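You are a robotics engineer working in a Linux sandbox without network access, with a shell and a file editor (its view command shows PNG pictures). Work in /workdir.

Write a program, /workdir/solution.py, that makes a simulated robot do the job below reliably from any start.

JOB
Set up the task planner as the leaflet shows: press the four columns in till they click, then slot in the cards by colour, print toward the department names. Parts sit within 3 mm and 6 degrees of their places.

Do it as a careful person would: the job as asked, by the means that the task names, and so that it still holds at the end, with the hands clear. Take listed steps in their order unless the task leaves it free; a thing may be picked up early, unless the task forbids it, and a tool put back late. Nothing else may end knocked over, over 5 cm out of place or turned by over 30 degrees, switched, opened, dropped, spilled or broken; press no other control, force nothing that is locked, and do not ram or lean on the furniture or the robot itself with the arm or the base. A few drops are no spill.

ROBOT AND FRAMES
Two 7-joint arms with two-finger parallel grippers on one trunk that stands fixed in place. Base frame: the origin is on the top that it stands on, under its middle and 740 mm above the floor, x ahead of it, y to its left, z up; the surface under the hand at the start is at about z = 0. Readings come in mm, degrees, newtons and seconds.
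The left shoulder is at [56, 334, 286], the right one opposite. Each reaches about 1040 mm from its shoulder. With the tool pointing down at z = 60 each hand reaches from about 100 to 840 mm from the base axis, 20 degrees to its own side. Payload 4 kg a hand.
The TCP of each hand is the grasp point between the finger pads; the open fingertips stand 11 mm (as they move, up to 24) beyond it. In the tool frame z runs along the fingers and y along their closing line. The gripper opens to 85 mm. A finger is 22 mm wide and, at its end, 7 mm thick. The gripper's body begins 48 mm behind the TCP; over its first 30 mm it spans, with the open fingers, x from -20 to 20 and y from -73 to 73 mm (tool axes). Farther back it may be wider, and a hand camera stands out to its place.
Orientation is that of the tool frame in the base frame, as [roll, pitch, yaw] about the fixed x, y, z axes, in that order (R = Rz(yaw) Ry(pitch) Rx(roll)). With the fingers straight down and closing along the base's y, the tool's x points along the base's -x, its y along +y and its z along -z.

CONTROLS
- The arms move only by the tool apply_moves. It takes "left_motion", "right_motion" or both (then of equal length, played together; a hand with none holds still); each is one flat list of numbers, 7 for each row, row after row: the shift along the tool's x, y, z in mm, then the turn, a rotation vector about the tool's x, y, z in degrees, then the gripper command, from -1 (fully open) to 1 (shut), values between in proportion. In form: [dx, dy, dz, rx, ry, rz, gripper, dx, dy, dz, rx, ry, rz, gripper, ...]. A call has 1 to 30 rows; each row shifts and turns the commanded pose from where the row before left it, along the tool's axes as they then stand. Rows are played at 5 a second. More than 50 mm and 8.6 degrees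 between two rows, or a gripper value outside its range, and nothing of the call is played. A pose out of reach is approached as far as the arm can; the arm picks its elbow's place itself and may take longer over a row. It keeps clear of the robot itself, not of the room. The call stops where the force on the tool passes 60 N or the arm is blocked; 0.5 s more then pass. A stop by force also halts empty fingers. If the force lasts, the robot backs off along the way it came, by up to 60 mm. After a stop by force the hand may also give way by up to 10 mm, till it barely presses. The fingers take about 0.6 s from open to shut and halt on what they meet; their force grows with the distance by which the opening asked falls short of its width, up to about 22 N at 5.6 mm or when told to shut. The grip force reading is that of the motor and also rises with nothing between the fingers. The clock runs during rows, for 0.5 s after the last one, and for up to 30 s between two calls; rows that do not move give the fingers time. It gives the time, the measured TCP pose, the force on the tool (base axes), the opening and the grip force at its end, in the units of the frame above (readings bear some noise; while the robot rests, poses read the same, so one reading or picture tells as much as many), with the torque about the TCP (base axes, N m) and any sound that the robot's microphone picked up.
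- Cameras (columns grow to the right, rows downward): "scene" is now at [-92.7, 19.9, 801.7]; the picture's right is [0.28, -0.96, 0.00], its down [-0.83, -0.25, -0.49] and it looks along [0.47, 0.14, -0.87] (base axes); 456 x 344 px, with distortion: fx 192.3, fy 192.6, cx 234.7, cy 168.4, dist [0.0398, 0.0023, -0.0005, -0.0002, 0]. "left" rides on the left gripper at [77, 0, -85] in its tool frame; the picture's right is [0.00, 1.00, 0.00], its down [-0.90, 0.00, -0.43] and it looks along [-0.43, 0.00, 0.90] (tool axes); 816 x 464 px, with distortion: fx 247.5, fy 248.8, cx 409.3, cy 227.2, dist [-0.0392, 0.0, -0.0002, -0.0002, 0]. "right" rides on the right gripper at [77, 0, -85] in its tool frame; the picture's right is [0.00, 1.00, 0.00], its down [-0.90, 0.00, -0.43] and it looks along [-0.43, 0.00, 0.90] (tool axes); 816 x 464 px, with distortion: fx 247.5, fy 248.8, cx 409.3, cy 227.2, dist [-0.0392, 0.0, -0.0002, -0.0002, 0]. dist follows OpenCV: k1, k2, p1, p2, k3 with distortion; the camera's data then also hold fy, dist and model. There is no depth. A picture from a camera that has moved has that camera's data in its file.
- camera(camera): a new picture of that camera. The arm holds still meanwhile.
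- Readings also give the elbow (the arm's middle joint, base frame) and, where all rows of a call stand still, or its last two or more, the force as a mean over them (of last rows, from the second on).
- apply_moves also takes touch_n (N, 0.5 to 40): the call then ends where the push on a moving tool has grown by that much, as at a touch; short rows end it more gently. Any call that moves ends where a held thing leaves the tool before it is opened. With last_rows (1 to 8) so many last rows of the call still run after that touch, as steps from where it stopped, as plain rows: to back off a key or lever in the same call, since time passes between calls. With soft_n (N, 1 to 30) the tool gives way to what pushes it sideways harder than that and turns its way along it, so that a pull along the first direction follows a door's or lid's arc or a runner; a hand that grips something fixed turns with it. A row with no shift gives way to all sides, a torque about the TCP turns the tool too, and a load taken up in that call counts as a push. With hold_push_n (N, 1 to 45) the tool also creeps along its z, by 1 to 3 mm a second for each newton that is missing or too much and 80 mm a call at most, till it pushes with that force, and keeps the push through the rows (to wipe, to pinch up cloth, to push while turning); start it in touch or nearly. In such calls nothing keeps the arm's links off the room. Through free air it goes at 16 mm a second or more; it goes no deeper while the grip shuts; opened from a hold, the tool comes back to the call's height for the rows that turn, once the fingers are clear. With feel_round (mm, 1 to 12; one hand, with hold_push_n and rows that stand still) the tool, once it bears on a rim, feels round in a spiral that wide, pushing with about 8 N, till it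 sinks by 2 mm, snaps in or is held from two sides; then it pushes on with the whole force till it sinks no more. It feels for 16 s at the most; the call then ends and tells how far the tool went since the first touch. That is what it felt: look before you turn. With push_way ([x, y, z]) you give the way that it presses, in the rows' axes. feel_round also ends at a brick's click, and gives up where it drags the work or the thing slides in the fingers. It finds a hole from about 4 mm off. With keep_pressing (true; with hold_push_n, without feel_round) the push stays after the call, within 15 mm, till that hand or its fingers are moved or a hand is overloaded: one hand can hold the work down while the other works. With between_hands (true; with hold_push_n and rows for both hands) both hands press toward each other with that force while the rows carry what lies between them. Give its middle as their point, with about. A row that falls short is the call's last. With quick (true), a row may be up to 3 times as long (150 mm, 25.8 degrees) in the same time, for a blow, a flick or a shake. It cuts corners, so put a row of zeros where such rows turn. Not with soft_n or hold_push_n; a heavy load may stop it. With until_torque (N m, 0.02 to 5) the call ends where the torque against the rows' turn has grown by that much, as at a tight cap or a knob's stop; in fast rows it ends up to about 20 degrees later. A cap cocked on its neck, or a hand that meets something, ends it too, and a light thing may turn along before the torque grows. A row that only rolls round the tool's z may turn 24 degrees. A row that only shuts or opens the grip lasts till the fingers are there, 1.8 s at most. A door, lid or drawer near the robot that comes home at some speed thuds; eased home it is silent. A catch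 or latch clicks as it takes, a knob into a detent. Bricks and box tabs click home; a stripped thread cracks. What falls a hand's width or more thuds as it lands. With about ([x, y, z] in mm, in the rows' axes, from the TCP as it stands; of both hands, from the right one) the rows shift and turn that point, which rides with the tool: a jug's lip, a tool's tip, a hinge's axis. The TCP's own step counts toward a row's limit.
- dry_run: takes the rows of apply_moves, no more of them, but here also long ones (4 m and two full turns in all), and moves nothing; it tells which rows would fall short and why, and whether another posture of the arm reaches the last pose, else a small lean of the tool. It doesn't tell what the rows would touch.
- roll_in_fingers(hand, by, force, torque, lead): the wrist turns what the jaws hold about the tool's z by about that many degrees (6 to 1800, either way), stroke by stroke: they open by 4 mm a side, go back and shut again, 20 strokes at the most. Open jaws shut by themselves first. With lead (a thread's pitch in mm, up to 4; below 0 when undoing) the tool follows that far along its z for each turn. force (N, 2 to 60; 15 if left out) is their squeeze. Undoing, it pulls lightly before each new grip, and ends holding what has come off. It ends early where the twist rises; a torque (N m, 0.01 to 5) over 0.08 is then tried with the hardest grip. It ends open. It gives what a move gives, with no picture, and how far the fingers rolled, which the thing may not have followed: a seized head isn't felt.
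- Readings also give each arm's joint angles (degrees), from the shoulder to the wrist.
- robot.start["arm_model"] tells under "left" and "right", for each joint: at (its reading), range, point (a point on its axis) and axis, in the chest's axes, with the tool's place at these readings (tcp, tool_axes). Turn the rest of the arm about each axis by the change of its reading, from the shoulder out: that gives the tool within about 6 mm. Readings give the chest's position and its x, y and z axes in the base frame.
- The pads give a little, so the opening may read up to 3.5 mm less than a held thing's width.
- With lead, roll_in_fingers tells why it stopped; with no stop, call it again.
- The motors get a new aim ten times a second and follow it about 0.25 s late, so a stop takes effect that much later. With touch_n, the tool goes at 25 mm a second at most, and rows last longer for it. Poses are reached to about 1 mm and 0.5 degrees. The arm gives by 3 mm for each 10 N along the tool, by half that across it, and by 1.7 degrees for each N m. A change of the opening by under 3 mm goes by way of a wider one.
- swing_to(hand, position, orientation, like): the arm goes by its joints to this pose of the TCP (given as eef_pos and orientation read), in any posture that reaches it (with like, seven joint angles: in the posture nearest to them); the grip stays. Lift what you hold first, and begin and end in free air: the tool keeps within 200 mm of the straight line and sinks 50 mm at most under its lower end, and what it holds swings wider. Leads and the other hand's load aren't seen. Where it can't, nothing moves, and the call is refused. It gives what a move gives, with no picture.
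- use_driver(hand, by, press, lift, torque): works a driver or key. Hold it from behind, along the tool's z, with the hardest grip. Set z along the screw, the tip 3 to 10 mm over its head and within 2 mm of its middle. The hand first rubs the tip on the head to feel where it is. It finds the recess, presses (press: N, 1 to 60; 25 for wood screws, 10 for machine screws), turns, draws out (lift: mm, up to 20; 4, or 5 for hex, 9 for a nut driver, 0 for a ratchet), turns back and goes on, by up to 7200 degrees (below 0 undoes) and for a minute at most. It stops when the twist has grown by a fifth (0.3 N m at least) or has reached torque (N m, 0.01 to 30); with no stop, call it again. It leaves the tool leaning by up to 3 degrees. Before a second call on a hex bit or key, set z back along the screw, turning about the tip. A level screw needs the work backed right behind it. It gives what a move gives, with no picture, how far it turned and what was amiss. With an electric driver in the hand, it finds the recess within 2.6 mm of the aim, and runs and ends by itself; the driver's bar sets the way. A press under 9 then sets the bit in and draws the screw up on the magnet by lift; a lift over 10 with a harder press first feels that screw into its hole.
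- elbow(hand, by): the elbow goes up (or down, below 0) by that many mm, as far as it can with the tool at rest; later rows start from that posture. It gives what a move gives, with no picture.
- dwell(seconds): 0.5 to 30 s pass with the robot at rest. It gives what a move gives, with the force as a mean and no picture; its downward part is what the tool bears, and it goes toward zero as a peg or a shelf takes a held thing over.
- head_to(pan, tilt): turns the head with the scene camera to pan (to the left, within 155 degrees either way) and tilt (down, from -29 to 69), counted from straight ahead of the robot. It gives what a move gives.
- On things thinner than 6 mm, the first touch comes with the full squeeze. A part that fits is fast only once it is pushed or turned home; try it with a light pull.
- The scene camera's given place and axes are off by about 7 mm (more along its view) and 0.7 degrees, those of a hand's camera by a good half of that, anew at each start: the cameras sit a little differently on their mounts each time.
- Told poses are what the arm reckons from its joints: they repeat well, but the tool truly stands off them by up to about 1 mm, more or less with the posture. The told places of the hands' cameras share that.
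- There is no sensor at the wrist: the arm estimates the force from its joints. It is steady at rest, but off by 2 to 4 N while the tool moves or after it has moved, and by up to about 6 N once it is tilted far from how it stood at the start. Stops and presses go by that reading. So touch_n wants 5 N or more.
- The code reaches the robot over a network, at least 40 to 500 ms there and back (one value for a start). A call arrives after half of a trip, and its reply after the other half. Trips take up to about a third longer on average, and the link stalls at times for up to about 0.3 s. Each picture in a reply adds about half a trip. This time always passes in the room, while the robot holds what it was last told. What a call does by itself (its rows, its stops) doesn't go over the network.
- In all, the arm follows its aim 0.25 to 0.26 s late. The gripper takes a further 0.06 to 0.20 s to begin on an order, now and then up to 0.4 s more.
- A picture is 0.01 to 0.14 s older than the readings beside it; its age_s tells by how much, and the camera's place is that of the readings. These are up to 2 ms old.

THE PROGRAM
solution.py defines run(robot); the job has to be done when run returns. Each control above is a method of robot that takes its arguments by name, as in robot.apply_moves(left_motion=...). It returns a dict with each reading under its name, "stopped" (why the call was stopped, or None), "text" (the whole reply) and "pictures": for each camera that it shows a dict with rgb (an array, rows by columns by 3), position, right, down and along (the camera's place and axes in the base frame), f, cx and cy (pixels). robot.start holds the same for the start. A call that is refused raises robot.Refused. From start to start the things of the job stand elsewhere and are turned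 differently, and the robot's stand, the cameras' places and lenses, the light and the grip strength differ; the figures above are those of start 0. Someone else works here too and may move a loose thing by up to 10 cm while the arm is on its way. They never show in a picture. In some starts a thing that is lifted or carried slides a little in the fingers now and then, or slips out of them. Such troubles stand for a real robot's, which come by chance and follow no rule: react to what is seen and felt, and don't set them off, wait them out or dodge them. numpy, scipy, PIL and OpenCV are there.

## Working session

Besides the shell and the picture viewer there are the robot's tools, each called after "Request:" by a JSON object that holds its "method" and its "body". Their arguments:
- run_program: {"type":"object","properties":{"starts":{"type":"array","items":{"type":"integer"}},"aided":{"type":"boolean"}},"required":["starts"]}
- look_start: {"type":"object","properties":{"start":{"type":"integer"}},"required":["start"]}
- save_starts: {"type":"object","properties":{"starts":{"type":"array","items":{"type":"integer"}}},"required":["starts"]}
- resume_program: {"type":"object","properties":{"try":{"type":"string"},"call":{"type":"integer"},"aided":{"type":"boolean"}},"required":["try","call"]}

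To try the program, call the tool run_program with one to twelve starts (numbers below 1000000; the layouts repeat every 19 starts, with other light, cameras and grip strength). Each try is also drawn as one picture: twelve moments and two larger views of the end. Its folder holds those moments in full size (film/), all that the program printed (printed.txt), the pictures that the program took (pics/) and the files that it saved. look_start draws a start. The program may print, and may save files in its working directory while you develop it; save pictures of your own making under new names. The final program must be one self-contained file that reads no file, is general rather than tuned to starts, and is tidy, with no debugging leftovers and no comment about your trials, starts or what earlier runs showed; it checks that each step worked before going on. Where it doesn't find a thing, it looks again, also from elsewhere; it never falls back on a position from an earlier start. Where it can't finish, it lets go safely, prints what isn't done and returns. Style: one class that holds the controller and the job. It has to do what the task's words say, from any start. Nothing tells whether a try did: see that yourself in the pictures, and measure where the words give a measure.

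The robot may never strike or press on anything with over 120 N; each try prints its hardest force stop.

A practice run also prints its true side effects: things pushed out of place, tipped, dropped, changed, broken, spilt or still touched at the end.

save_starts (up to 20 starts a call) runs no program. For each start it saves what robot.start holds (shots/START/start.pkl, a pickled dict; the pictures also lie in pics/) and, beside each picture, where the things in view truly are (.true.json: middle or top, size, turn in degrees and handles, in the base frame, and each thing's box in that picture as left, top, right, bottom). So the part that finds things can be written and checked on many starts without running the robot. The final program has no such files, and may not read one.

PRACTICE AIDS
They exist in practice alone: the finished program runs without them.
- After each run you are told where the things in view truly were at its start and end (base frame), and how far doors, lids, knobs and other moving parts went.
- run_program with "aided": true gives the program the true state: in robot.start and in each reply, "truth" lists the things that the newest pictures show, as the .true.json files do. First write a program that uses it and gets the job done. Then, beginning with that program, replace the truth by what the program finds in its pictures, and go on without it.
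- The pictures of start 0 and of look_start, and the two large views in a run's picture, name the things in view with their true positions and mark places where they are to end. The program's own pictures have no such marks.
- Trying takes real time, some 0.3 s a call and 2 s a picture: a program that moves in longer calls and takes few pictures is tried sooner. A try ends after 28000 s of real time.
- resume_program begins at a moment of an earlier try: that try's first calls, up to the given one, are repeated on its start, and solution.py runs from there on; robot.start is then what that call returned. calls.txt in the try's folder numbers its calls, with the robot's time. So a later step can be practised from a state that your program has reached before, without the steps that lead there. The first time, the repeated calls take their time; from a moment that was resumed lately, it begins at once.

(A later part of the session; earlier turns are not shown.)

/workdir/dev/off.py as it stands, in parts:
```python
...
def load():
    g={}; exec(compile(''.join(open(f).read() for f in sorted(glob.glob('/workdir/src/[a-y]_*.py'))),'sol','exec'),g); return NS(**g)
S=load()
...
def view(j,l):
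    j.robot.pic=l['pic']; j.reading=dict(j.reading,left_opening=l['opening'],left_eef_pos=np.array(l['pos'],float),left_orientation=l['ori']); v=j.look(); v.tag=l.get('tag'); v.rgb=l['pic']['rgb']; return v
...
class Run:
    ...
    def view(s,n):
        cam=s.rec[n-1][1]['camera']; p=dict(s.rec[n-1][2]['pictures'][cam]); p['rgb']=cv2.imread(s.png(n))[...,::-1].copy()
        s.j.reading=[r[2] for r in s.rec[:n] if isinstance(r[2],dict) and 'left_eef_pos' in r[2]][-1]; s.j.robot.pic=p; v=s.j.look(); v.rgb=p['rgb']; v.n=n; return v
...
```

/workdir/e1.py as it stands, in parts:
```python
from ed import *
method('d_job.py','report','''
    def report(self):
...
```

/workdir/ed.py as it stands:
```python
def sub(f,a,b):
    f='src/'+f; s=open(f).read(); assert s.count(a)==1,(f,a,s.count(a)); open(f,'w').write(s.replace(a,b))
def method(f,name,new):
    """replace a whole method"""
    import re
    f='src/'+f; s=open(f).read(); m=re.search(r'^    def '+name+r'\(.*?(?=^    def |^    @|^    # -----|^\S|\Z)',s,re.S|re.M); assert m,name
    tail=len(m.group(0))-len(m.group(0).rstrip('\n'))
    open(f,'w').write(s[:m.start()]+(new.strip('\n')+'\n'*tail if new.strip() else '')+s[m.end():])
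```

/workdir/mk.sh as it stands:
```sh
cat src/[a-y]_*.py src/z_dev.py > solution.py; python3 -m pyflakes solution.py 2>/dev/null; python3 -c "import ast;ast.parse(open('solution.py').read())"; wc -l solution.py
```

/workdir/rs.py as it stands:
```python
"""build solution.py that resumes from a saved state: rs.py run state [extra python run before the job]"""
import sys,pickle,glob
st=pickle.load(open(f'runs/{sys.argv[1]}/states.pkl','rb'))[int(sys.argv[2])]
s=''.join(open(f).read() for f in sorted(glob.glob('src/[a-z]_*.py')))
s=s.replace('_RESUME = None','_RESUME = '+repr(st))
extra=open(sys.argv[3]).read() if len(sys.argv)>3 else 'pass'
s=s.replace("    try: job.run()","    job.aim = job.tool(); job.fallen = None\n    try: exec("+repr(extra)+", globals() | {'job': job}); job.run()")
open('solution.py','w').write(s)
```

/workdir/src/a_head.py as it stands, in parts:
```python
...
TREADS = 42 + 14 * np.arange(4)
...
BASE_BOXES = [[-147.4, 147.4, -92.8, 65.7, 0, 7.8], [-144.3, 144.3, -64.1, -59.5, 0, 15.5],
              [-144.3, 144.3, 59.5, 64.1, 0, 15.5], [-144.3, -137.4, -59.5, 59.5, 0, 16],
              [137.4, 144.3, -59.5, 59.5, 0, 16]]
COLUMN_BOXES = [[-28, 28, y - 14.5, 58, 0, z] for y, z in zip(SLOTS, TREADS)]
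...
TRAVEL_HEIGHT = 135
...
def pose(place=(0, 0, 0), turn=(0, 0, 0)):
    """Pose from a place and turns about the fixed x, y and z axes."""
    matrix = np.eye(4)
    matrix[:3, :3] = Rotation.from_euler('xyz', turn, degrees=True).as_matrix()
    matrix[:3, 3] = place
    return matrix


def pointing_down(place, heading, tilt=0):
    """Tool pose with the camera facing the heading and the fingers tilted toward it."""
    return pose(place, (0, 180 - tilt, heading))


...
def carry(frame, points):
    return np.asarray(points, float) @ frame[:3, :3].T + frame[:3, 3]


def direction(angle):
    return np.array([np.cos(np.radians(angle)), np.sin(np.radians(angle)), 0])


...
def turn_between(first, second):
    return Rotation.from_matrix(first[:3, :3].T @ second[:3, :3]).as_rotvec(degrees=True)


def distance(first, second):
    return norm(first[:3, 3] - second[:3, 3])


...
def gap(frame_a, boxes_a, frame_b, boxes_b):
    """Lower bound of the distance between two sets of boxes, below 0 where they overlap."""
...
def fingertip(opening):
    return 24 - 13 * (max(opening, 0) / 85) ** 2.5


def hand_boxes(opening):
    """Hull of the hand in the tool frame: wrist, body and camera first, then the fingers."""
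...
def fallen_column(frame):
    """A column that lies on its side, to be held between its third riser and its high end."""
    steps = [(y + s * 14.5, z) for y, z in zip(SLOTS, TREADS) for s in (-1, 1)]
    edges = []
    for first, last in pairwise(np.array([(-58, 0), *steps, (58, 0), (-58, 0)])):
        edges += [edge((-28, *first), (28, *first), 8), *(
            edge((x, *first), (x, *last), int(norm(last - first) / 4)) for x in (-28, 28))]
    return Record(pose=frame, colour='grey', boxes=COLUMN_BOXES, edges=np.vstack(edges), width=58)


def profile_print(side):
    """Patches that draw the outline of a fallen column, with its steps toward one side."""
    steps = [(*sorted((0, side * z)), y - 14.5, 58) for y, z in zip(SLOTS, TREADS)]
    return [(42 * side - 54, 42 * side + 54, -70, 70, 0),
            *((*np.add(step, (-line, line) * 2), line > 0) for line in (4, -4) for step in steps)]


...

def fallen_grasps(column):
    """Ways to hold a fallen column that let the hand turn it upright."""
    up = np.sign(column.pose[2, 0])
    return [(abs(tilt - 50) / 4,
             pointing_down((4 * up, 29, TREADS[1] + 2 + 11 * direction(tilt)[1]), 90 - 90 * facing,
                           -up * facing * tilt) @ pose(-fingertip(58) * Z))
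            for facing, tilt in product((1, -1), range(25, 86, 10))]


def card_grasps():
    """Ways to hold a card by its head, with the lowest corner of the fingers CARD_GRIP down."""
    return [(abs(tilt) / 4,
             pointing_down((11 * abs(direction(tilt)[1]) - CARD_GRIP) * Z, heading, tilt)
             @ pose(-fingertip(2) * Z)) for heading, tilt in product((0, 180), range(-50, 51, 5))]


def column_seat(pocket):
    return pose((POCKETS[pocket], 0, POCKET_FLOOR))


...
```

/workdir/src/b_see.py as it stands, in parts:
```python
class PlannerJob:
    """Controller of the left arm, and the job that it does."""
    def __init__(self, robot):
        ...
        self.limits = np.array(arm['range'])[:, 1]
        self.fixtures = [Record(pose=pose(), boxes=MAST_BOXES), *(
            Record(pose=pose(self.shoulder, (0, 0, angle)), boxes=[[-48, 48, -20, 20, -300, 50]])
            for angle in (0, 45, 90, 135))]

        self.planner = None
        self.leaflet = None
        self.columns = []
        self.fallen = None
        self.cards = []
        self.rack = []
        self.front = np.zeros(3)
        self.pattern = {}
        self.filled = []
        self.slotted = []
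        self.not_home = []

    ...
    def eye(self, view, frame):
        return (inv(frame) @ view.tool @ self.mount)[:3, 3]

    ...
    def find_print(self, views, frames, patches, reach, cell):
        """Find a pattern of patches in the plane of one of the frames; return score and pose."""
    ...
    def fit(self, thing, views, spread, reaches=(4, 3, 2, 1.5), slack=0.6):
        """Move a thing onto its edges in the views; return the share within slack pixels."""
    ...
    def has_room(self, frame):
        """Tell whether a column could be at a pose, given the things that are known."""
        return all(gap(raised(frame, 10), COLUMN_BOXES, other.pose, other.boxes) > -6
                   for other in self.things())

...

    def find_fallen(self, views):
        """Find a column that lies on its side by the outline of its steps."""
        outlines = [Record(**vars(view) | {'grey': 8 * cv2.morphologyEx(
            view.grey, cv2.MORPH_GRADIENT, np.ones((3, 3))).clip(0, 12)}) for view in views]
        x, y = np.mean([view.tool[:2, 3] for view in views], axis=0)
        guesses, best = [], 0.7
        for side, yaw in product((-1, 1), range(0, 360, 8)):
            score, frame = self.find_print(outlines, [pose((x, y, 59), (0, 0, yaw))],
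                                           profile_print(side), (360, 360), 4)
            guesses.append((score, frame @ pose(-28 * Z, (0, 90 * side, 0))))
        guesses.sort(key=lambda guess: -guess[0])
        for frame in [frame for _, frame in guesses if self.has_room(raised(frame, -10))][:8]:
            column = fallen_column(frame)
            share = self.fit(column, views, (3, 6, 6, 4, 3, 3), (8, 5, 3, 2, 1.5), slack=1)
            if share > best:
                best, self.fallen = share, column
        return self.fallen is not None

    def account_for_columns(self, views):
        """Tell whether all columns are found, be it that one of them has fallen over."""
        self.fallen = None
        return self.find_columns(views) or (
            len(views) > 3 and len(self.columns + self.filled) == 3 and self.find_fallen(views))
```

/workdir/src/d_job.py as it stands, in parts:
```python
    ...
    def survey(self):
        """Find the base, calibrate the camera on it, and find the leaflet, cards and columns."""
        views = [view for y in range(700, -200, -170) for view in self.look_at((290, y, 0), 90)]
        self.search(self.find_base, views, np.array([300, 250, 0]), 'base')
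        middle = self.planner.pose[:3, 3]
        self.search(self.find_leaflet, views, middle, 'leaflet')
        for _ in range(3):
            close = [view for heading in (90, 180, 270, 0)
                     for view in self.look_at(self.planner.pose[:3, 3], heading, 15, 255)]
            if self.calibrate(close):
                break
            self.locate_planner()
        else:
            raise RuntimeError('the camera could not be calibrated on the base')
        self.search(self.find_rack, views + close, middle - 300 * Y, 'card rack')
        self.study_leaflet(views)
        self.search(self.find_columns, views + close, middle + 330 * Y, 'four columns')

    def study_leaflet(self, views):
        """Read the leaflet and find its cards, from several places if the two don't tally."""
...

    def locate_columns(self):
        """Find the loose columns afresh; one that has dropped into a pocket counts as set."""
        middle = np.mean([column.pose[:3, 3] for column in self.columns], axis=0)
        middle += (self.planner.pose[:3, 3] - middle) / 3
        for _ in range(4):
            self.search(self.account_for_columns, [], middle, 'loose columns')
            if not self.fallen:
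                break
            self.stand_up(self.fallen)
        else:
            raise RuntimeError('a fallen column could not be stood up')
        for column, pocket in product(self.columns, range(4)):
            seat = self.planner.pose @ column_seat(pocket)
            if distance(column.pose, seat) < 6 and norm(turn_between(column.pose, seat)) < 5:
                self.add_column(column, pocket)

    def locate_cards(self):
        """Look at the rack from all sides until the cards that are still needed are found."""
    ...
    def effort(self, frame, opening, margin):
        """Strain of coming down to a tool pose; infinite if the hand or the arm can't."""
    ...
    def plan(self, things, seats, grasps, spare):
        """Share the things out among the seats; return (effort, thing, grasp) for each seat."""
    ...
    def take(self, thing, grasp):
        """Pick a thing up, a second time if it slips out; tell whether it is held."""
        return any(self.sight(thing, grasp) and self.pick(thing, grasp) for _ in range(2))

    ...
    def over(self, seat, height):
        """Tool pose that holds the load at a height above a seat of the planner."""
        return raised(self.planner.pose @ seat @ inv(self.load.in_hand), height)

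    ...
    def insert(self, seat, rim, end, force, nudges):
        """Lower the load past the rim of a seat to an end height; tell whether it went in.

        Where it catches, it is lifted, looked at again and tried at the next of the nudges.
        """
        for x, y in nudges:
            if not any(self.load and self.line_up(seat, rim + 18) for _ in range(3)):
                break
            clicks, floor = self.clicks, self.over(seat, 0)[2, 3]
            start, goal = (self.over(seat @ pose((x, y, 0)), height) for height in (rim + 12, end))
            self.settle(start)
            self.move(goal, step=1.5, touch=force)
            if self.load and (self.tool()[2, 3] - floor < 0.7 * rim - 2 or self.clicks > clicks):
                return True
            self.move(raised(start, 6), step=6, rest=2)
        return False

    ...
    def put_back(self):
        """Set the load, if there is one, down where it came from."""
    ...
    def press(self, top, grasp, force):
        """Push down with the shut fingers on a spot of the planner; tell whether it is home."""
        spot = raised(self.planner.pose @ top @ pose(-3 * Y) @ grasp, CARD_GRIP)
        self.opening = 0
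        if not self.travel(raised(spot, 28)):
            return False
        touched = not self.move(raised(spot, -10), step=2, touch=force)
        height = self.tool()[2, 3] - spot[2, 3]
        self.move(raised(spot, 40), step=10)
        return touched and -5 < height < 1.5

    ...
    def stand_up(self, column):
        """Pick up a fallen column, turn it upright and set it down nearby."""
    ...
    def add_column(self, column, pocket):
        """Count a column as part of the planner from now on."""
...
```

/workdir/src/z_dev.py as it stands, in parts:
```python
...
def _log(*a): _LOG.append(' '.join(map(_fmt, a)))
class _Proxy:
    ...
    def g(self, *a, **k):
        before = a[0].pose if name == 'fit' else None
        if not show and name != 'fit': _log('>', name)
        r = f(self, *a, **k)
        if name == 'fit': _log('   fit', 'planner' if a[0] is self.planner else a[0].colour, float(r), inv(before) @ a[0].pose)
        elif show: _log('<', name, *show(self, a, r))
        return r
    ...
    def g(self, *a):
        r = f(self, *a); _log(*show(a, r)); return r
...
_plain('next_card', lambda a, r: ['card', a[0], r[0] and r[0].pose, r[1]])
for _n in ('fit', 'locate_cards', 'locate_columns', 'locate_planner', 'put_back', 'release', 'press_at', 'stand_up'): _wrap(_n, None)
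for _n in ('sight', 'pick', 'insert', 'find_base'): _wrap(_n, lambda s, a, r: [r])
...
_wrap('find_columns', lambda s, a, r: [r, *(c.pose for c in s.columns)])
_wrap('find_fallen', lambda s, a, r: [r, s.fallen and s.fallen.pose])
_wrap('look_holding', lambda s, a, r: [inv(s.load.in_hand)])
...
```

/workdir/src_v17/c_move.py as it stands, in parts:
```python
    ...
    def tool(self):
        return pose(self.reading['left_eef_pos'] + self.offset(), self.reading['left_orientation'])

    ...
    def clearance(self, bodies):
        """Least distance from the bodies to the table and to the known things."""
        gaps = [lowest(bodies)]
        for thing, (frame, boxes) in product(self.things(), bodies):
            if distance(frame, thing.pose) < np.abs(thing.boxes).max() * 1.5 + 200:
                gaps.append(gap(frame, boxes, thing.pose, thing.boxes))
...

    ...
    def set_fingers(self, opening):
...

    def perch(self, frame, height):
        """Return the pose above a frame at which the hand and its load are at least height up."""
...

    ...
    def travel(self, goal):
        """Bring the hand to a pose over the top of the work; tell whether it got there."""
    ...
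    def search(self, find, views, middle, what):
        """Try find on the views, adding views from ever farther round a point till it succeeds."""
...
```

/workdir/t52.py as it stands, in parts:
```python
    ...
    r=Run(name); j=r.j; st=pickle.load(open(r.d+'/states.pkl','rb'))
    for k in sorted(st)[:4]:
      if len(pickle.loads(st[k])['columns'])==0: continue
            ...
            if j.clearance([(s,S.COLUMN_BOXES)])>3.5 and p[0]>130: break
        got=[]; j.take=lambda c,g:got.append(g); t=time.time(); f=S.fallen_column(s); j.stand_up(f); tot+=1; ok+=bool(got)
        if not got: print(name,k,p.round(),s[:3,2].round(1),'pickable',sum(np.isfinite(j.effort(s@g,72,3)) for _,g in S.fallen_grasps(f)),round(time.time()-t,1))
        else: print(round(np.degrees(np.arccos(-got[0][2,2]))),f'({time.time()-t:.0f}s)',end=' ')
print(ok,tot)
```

```bash
cd /workdir; sed -n '/^#210 /,/^#234 /p' runs/025_start105/log.txt | sed 's/STOP stopped.*hand): /STOP /' | cut -c1-150; sed -n '/^#262 /,/^#268 /p' runs/025_start105/log.txt | sed 's/STOP stopped.*hand): /STOP /' | cut -c1-150; sed -n '/^#125 /,/^#130 /p' runs/025_start105/log.txt | cut -c1-100; sed -n '/^#105 /,/^#110 /p' runs/025_start104/log.txt | cut -c1-100
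```

```text
#210 apply 5  t 474.30 [341.  243.  141.8] F [ 0.  -1.1 -0.7] o 0.00   
STATE 210
column 3 [521.6 558.6   0.2   0.    0.2 111.1] [ -0.    9.   63.4 180.    0.  -90. ]
#211 apply 1  t 475.20 [340.7 242.2 159.5] F [-1.5 -1.7  0.5] o 0.00   
#212 apply 4  t 477.10 [340.6 242.2 159.1] F [-2.6 -1.7  0.1] o 72.10   
#213 swing 0  t 479.60 [337.6 397.5 264. ] F [-1.2 -1.6 -0.3] o 72.10 J [ -9   0   5 115   0  65  32]  
#214 swing 0  t 481.90 [513.6 556.3 153.1] F [ 0.1 -2.  -0.4] o 72.10 J [-32  36  -9  87   6  58   1]  
#215 apply 2  t 482.80 [513.8 556.3 153.5] F [ 0.5 -1.5  0.1] o 72.10   
#216 camera 
   fit grey 0.92 [-0.3 -0.9  0.4 -0.5  0.2  0.1]
#217 apply 3  t 484.20 [513.9 556.8 113.5] F [-1.8 -0.7  0.1] o 72.10   
#218 camera 
   fit grey 0.96 [-0.   0.1 -0.4 -0.  -0.1 -0. ]
< sight True
#219 apply 3  t 485.70 [514.1 556.5 108.4] F [ 0.1 -0.7 -1.7] o 72.10   
#220 apply 12 8 t 488.60 [514.4 556.7  63.9] F [ 0.3 -1.6 -0.4] o 72.10   
#221 apply 4  t 490.40 [514.2 556.7  63.9] F [ 0.3 -1.3 -0.5] o 56.00   
#222 apply 7  t 492.30 [514.5 556.6 114.1] F [-0.9 -1.8 -1.4] o 56.00   
< pick True
#223 apply 4  t 493.70 [515.  556.5 200.2] F [-0.8 -1.4 -1.3] o 56.00   
#224 swing 0  t 497.90 [343.  362.6 263.8] F [-1.3 -1.7 -1.4] o 56.00 J [-11   0  -5 115   0  65  64]  
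#225 swing 0  t 501.70 [352.6  98.7 198.4] F [-0.5 -1.2 -2.5] o 56.00 J [ 18  18 -26 108  10  55 126]  
#226 apply 2  t 502.70 [352.6  98.8 198.3] F [-0.6 -0.8 -2.7] o 56.00   
#227 camera 
   fit grey 0.81 [-0.3  0.6 -0.3  0.8  0.  -0. ]
   fit grey 0.81 [-0.3 -4.9  0.7 -4.1  0.  -0.1]
   fit grey 0.82 [-0.3  5.8 -1.3  5.1  0.   0. ]
   fit grey 0.81 [-0.3  0.6  6.6  0.8  0.  -0. ]
   fit grey 0.80 [-0.3 -4.3  7.6 -4.2  0.  -0. ]
   fit grey 0.80 [-0.3  4.8  5.3  4.6 -0.   0. ]
   fit grey 0.31 [ 1.9  0.1 -4.4 -2.9  0.7  0.3]
   fit grey 0.27 [ 2.  -5.  -3.2 -6.9  0.7  0.3]
   fit grey 0.39 [ 0.7 -1.7 -3.5 -6.4  0.2  0.1]
< look_holding [   0.3    9.    64.1 -180.    -0.1  -90. ]
   fit planner 0.98 [-0.  -0.3  0.3  0.  -0.  -0. ]
#228 apply 22 8 t 508.40 [352.1  99.3  98.7] F [ 0.4 -3.4 -1.6] o 56.00   
#229 camera 
   fit grey 0.75 [-0.1  0.4  0.4  0.6  0.1  0. ]
   fit grey 0.75 [-0.  -5.   1.4 -4.2  0.  -0.1]
   fit grey 0.80 [-0.1  4.6 -1.2  3.7  0.   0.1]
   fit grey 0.75 [-0.2  0.3  7.2  0.4  0.1  0.1]
   fit grey 0.75 [-0.  -4.4  8.3 -4.3  0.  -0. ]
   fit grey 0.80 [-0.1  3.9  5.6  3.6  0.   0.1]
   fit grey 0.26 [-0.3  1.1 -3.3 -1.5 -0.  -0.1]
   fit grey 0.37 [-2.  -3.8 -1.8 -5.1 -0.6 -0.5]
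   fit grey 0.35 [-1.1 -3.4 -3.9 -8.2 -0.5 -0. ]
< look_holding [   0.4    8.7   65.  -180.     1.1  -90.1]
   fit planner 0.96 [-0.4  0.2  0.1  0.1  0.   0.1]
#230 apply 3  t 510.50 [352.   99.3  93.5] F [-1.4 -2.  -1.5] o 56.00   
#231 apply 2  t 511.50 [351.3  98.7  93.3] F [-1.3 -2.4 -1.4] o 56.00   
#232 apply 20 14 t 515.40 [350.4  98.4  76.1] F [-1.9 -3.1 -0.4] o 56.00   STOP the force on the tool changed by as much as was asked; the commanded p
short 2.50 3
< insert True
> release
#233 apply 4  t 517.10 [352.   97.9  76. ] F [-1.1 -1.5 -1.6] o 59.50  HEARD pop 
#234 apply 4  t 518.50 [352.   97.5 106.2] F [-1.  -2.4 -1.1] o 59.50   
#262 swing 0  t 579.40 [357.1  98.3 168.9] F [-1.7  0.1 -0.9] o 0.00 J [ 30  20 -11 111   5  49  41]  
#263 apply 2  t 580.30 [357.3  98.7 169.3] F [-1.1  0.3 -1.3] o 0.00   
#264 camera 
   fit planner 0.80 [-1.1 -0.7 -1.4  0.1  0.   0. ]
#265 apply 3  t 581.90 [353.1  99.6 129.8] F [-0.7 -2.5 -0.5] o 0.00   
#266 apply 19 10 t 585.50 [353.8  99.6 105.8] F [-1.3 -1.4  2.2] o 0.00   STOP the force on the tool changed by as much as was asked; the commanded po
pressed 4.40 True 3
#267 apply 4  t 586.90 [353.7 100.4 141.5] F [-1.5 -0.9 -1.9] o 0.00   
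> press_at
#268 apply 1  t 588.20 [354.1  99.7 159.3] F [-0.5 -1.4 -0.2] o 0.00   
#125 apply 3  t 273.60 [221.9 675.2 108.3] F [-1.2 -1.5  0. ] o 72.40   
#126 apply 12 8 t 276.60 [222.  675.4  63.8] F [-1.  -1.1 -0.1] o 72.40   
#127 apply 4  t 278.20 [221.9 675.5  63.9] F [-1.5 -0.9 -0.1] o 56.00   
#128 apply 7  t 280.10 [222.8 675.5 113.5] F [-2.1 -1.1 -0.8] o 56.00   
< pick True
#129 apply 4  t 282.00 [223.  675.2 199.7] F [-1.2 -1.9  0.1] o 0.00   STOP stopped in row 4 (left h
#130 apply 1  t 282.80 [222.3 675.  198.8] F [-1.1 -0.6 -0.4] o 0.00   
#105 apply 12 8 t 230.90 [437.2 489.6  69.3] F [-0.2  0.6  1.9] o 72.80   
#106 apply 4  t 232.60 [437.3 489.6  69.5] F [-0.8  0.1  1.4] o 55.90   
#107 apply 7  t 234.70 [437.8 489.8 119.9] F [-0.9  0.1 -2. ] o 55.90   
< pick True
#108 apply 4  t 236.20 [437.5 489.6 198.8] F [-1.  -0.4 -1.5] o 55.90   
#109 swing 0  t 240.60 [270.9 170.8 198.1] F [-0.2  0.8  0.1] o 0.00 J [ 22   6 -13 123  -1  56 -30]
#110 swing 0  t 241.60 [270.9 170.8 198.1] F [-0.6  0.5 -0.2] o 0.00 J [ 22   6 -13 123  -1  56 -30]
```

```bash
cd /workdir; python3 - <<'E'
from ed import *
import re
s=open('src/a_head.py').read()
a=s.index('def fallen_grasps'); b=s.index('def card_grasps')
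s=s[:a]+'''def riser_grasps():
    """Ways to hold a column between its third riser and its high end, however it lies."""
    return [(abs(tilt) / 8,
             pointing_down(direction(heading) * -tilt / 15
                           + (0, 29, TREADS[1] + 2 + 11 * abs(direction(tilt)[1])), heading, tilt)
             @ pose(-fingertip(58) * Z)) for heading, tilt in product((0, 180), range(-80, 81, 10))]


'''+s[b:]
s=s.replace('''    """A column that lies on its side, to be held between its third riser and its high end."""
''','''    """A column that lies on its side, known by its outline."""
''').replace("edges=np.vstack(edges), width=58)","edges=np.vstack(edges))")
open('src/a_head.py','w').write(s)
sub('b_see.py','''        self.fallen = None
        self.cards = []
        self.rack''','''        self.stands = []
        self.cards = []
        self.rack''')
method('b_see.py','find_fallen','''
    def find_fallen(self, views):
        """Find a column that lies on its side by the outline of its steps."""
        outlines = [Record(**vars(view) | {'grey': 8 * cv2.morphologyEx(
            view.grey, cv2.MORPH_GRADIENT, np.ones((3, 3))).clip(0, 12)}) for view in views]
        x, y = np.mean([view.tool[:2, 3] for view in views], axis=0)
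        guesses = []
        for side, yaw in product((-1, 1), range(0, 360, 8)):
            score, frame = self.find_print(outlines, [pose((x, y, 59), (0, 0, yaw))],
                                           profile_print(side), (360, 360), 4)
            if self.has_room(frame @ pose(-38 * Z, (0, 90 * side, 0))):
                guesses.append((score, frame @ pose(-28 * Z, (0, 90 * side, 0))))
        for _, frame in sorted(guesses, key=lambda guess: -guess[0])[:8]:
            column = fallen_column(frame)
            if self.fit(column, views, (3, 6, 6, 4, 3, 3), (8, 5, 3, 2, 1.5), slack=1) > 0.7:
                self.columns.append(column)
                return True
        return False
''')
sub('b_see.py','''        self.fallen = None
        return self.find_columns''','''        return self.find_columns''')
method('d_job.py','locate_columns','''
    def locate_columns(self):
        """Find the loose columns afresh, and see to one that has fallen over or onto the base."""
        middle = np.mean(self.stands + [self.planner.pose[:3, 3]] * 2, axis=0)
        for _ in range(4):
            self.search(self.account_for_columns, [], middle, 'loose columns')
            for column, pocket in product(self.columns, range(4)):
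                seat = self.planner.pose @ column_seat(pocket)
                if distance(column.pose, seat) < 4 and norm(turn_between(column.pose, seat)) < 2:
                    self.add_column(column, pocket)
            strays = [column for column in self.columns if column.pose[2, 2] < 0.9
                      or gap(column.pose, COLUMN_BOXES, self.planner.pose, BASE_BOXES) < 2]
            if not strays:
                return
            self.set_aside(strays[0])
        raise RuntimeError('a dropped column could not be picked up')
''')
method('d_job.py','stand_up','''
    def set_aside(self, column):
        """Pick a stray column up and stand it upright, there or where the columns stood."""
        self.columns = [other for other in self.columns if other is not column]
        column.width = 58
        spots = [pose((x, y, 8), (0, 0, yaw)) for (x, y, _), yaw in product(
            [carry(column.pose, 35 * Z), *self.stands], range(0, 360, 45))]
        spots = [spot for spot in spots if self.clearance([(spot, COLUMN_BOXES)]) > 7]
        seats = [inv(self.planner.pose) @ spot for spot in spots]
        for spot, (_, chosen, grasp) in zip(spots, self.plan([column], seats, riser_grasps(), 8)):
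            if chosen and self.take(column, grasp):
                column.pose = spot
                self.put_back()
''')
sub('d_job.py',"""middle + 330 * Y, 'four columns')
""","""middle + 330 * Y, 'four columns')
        self.stands = [column.pose[:3, 3] for column in self.columns]
""")
sub('d_job.py','0.7 * rim - 2','0.8 * rim - 5')
sub('d_job.py','-5 < height < 1.5','-7 < height < 1.5')
sub('z_dev.py',"'stand_up'","'set_aside'")
sub('z_dev.py',"[r, s.fallen and s.fallen.pose]","[r, r and s.columns[-1].pose]")
E
sed -i "s/job.fallen = None/job.stands = getattr(job, 'stands', [c.pose[:3, 3] for c in job.columns])/" rs.py
python3 - <<'E'
s=open('/workdir/t52.py').read()
s=s.replace("j.stand_up(f)","j.set_aside(f)").replace("S.fallen_grasps(f)","S.riser_grasps()").replace("for k in sorted(st)[:4]:","j.stands=[c.pose[:3,3] for c in pickle.loads(st[min(st)])['columns']]\n    for k in sorted(st)[:4]:").replace("print(name,k,p.round(),s[:3,2].round(1),'pickable',sum(np.isfinite(j.effort(s@g,72,3)) for _,g in S.riser_grasps()),round(time.time()-t,1))","print('X',sum(np.isfinite(j.effort(s@g,72,3)) for _,g in S.riser_grasps()),end=' ')")
open('/workdir/t52.py','w').write(s)
E
python3 t52.py; python3 -c "
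import sys; sys.path.insert(0,'dev')
from off import *
print([round(S.gap(g,S.hand_boxes(72),np.eye(4),S.COLUMN_BOXES),1) for _,g in S.riser_grasps()][:17]); print([(g[:3,3].round(),g[:3,2].round(1)) for _,g in S.riser_grasps()][3::10])"
```

```text
20 (0s) 20 (0s) X 0 X 0 30 (0s) 70 (0s) X 0 30 (0s) X 0 20 (0s) X 0 20 (0s) 60 (0s) 50 (1s) 20 (0s) 80 (0s) X 0 20 (1s) 40 (1s) X 0 X 0 X 0 X 0 X 0 40 (1s) 60 (1s) X 0 X 0 X 0 50 (0s) 20 (0s) X 0 X 0 20 (0s) X 0 20 (0s) 20 (0s) 20 (1s) 40 (1s) X 0 X 0 60 (0s) X 0 40 (0s) X 0 20 (0s) 20 (0s) X 0 80 (0s) 40 (0s) X 0 80 (0s) X 0 20 (0s) 50 (0s) 40 (0s) X 0 40 (0s) 60 (0s) 80 (0s) 20 (0s) X 0 30 (0s) 70 (0s) X 0 80 (0s) X 0 X 0 50 (0s) 60 (0s) 20 (0s) 60 (1s) X 0 60 (0s) 40 (1s) 45 75
[np.float64(2.6), np.float64(3.2), np.float64(3.8), np.float64(4.3), np.float64(4.7), np.float64(5.1), np.float64(5.4), np.float64(5.5), np.float64(5.6), np.float64(5.5), np.float64(5.4), np.float64(5.1), np.float64(4.7), np.float64(4.3), np.float64(3.8), np.float64(3.2), np.float64(2.6)]
[(array([18., 29., 79.]), array([-0.8,  0. , -0.6])), (array([-18.,  29.,  79.]), array([ 0.8,  0. , -0.6])), (array([-8., 29., 80.]), array([ 0.3, -0. , -0.9])), (array([24., 29., 72.]), array([-1. ,  0. , -0.2]))]
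```

```bash
cd /workdir; python3 - <<'E'
from ed import *
s=open('src/a_head.py').read()
a=s.index('def riser_grasps'); b=s.index('def card_grasps')
s=s[:a]+'''def riser_grasps(frame):
    """Ways to hold a column that lies at a pose between its third riser and its high end."""
    grasps = []
    for heading, tilt in product((0, 180), range(-80, 81, 10)):
        tips = direction(heading) * -tilt / 15 + (0, 29, 58 + 11 * abs(direction(tilt)[1]))
        grasp = pointing_down(tips, heading, tilt) @ pose(-fingertip(58) * Z)
        grasps.append((40 * (2 + grasp[2, 2] + (frame @ grasp)[2, 2]), grasp))
    return grasps


'''+s[b:]
open('src/a_head.py','w').write(s)
sub('d_job.py','''        seats = [inv(self.planner.pose) @ spot for spot in spots]
        for spot, (_, chosen, grasp) in zip(spots, self.plan([column], seats, riser_grasps(), 8)):
''','''        plans = self.plan([column], [inv(self.planner.pose) @ spot for spot in spots],
                          riser_grasps(column.pose), 8)
        for spot, (_, chosen, grasp) in zip(spots, plans):
''')
E
cat > x4.py <<'E'
PlannerJob.open_slots = lambda self: []
_ins = PlannerJob.insert; _n = [0]
_rng = np.random.default_rng(int(job.reading['t'] * 10))
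def _drop(self, seat, *a):
    _n[0] += 1
    if _n[0] % 2 == 0 or _n[0] > 8: return _ins(self, seat, *a)
    goal = self.over(seat @ pose((_rng.uniform(-7, 7), _rng.uniform(-12, 12), 0), (0, 0, _rng.uniform(-6, 6))), 0)
    goal = self.perch(goal, TRAVEL_HEIGHT); self.travel(goal)
    _log('DROP', inv(self.planner.pose @ seat) @ goal @ self.load.in_hand); self.load = None; self.set_fingers(62); self.set_fingers(0)
    return False
PlannerJob.insert = _drop
E
k=$(grep STATE runs/025_start106/log.txt | head -1 | cut -d' ' -f2); echo $k; python3 rs.py 025_start106 $k x4.py; python3 -c "import solution"
```

```text
50
```

Request:
{"method": "resume_program", "body": {"try": "025_start106", "call": 50}}

```text
start 106: the program ran to its end; ended at 993 s after 367 calls; force stops 0; side effects: none; picture: runs/026_start106/film.png
truly, at the start (base frame, mm): planner base middle [364.0, 123.0, 8.0], turned -85.0 degrees; red planner card middle [307.0, -171.0, 36.0], turned -84.0 degrees; yellow planner card middle [249.0, -247.0, 36.0], turned -84.0 degrees; blue planner card middle [366.0, -94.0, 36.0], turned -84.0 degrees; green planner card middle [282.0, -244.0, 36.0], turned -84.0 degrees; red planner card middle [234.0, -108.0, 36.0], turned -84.0 degrees; red planner card middle [340.0, -167.0, 36.0], turned -84.0 degrees; green planner card middle [380.0, -233.0, 36.0], turned -84.0 degrees; yellow planner card middle [267.0, -104.0, 36.0], turned -84.0 degrees; yellow planner card middle [314.0, -240.0, 36.0], turned -84.0 degrees; blue planner card middle [242.0, -177.0, 36.0], turned -84.0 degrees; green planner card middle [373.0, -164.0, 36.0], turned -84.0 degrees; green planner card middle [300.0, -101.0, 36.0], turned -84.0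 degrees; blue planner card middle [347.0, -237.0, 36.0], turned -84.0 degrees; yellow planner card middle [274.0, -174.0, 36.0], turned -84.0 degrees; red planner card middle [333.0, -98.0, 36.0], turned -84.0 degrees
truly, at the end (base frame, mm): planner base middle [364.0, 123.0, 8.0], turned -85.0 degrees; red planner card middle [307.0, -171.0, 36.0], turned -84.0 degrees; yellow planner card middle [249.0, -247.0, 36.0], turned -84.0 degrees; blue planner card middle [366.0, -94.0, 36.0], turned -84.0 degrees; green planner card middle [282.0, -244.0, 36.0], turned -84.0 degrees; red planner card middle [234.0, -108.0, 36.0], turned -84.0 degrees; red planner card middle [340.0, -167.0, 36.0], turned -84.0 degrees; green planner card middle [380.0, -233.0, 36.0], turned -84.0 degrees; yellow planner card middle [267.0, -104.0, 36.0], turned -84.0 degrees; yellow planner card middle [314.0, -240.0, 36.0], turned -84.0 degrees; blue planner card middle [242.0, -177.0, 36.0], turned -84.0 degrees; green planner card middle [373.0, -164.0, 36.0], turned -84.0 degrees; green planner card middle [300.0, -101.0, 36.0], turned -84.0 degrees; blue planner card middle [347.0, -237.0, 36.0], turned -84.0 degrees; yellow planner card middle [274.0, -174.0, 36.0], turned -84.0 degrees; red planner card middle [333.0, -98.0, 36.0], turned -84.0 degrees
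Not done: no cards slotted in
real 729 cpu 45 MB 164 sim 992.3 calls 367 {'snap': 7, 'pop': 3, 'thud': 4, 'short': 5, 'locate_': 8, 'press_at': 7}
```

```bash
cd /workdir; cat > ev.sh <<'E'
grep -E 'DROP|^< (find_fallen|sight False|pick|insert)|^> (set_aside)|REFUSED|STOP.*(left the|60 N|block)|HEARD|find_columns True|^short|^pressed' runs/$1/log.txt | sed -E 's/^(#[0-9]+) .*HEARD ([a-z, ]*).*/\1 \2/; s/ +/ /g' | cut -c1-200 | tr '\n' ';' | sed 's/DROP/\nDROP/g'; echo
E
sh ev.sh 026_start106
```

```text
< pick True;
DROP [ 1.7 11.3 127. -0. 0. -2.7];#15 thud ;< find_columns True [385.5 157. 10.8 3.9 -1.2 -86. ] [433.7 367.6 5.6 -0.2 0.1 -28.3] [210.5 476.7 4.2 -2. -0.7 80.4] [439.9 486.1 5.2 -0.4 0.4 -79.7];> set_aside;< pick True;< find_columns True [440.1 485.6 6. -0.2 0.3 -80. ] [433.9 367.8 6.2 0.1 -0.1 -28.3] [209. 327.1 7.6 0.1 0.4 -0.2] [216.2 474.1 7.3 -5.5 -0.8 79.7];< pick True;short 5.40 0;#79 snap ;short 1.20 1;< insert True;< pick True;
DROP [ -5.3 3. 126.7 0. 0. 1.4];#98 thud ;< find_columns True [434. 367.7 5.6 -0.1 0. -28.2] [376.8 89.7 9.6 -0.7 7.5 -86.9] [439.9 486.3 5.2 -0.5 0.4 -79.7];> set_aside;< pick True;< find_fallen False False;< find_columns True [440. 485.5 6.2 -0.2 0.2 -80. ] [434.1 367.6 6.4 0. -0.3 -28.3] [ 216.5 473. 7.4 -0. 0.1 -135.1];< pick True;#160 snap ;short 1.40 2;< insert True;#161 pop ;#171 snap ;pressed -2.00 True 2;< pick True;
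DROP [ -5.7 6.4 126.2 0. 0. 2.5];#188 thud ;< find_columns True [374.7 157.5 10.7 3.5 -1. -85.3] [440. 486.1 5.3 -0.4 0.3 -79.8];> set_aside;< pick True;< find_columns True [433.7 367.6 6.3 -0.1 -0.1 0.1] [439.8 485.7 5.2 -0.5 0.1 -79.8];< pick True;#240 snap ;short -0.10 3;< insert True;#241 pop ;#250 snap ;pressed -1.80 True 3;< pick True;
DROP [ -4.8 9.9 126.9 0. 0. -3. ];#267 thud ;< find_columns True [372.9 235. 11.2 -1.5 -0.4 -87.7];> set_aside;< pick True;< find_columns True [434.8 367.5 6.6 -0.1 -0.5 -0.1];< pick True;#322 snap ;short -0.30 4;< insert True;#323 pop ;#333 snap ;pressed -1.40 True 4;pressed -1.70 True 4;pressed -1.90 True 4;pressed -1.90 True 4;pressed -1.80 True 4;
```

```bash
cd /workdir; sh mk.sh; cp -r src src_v18; awk 'length>100{print FILENAME": "FNR}' src/[a-d]_*.py
```

```text
1407 solution.py
```

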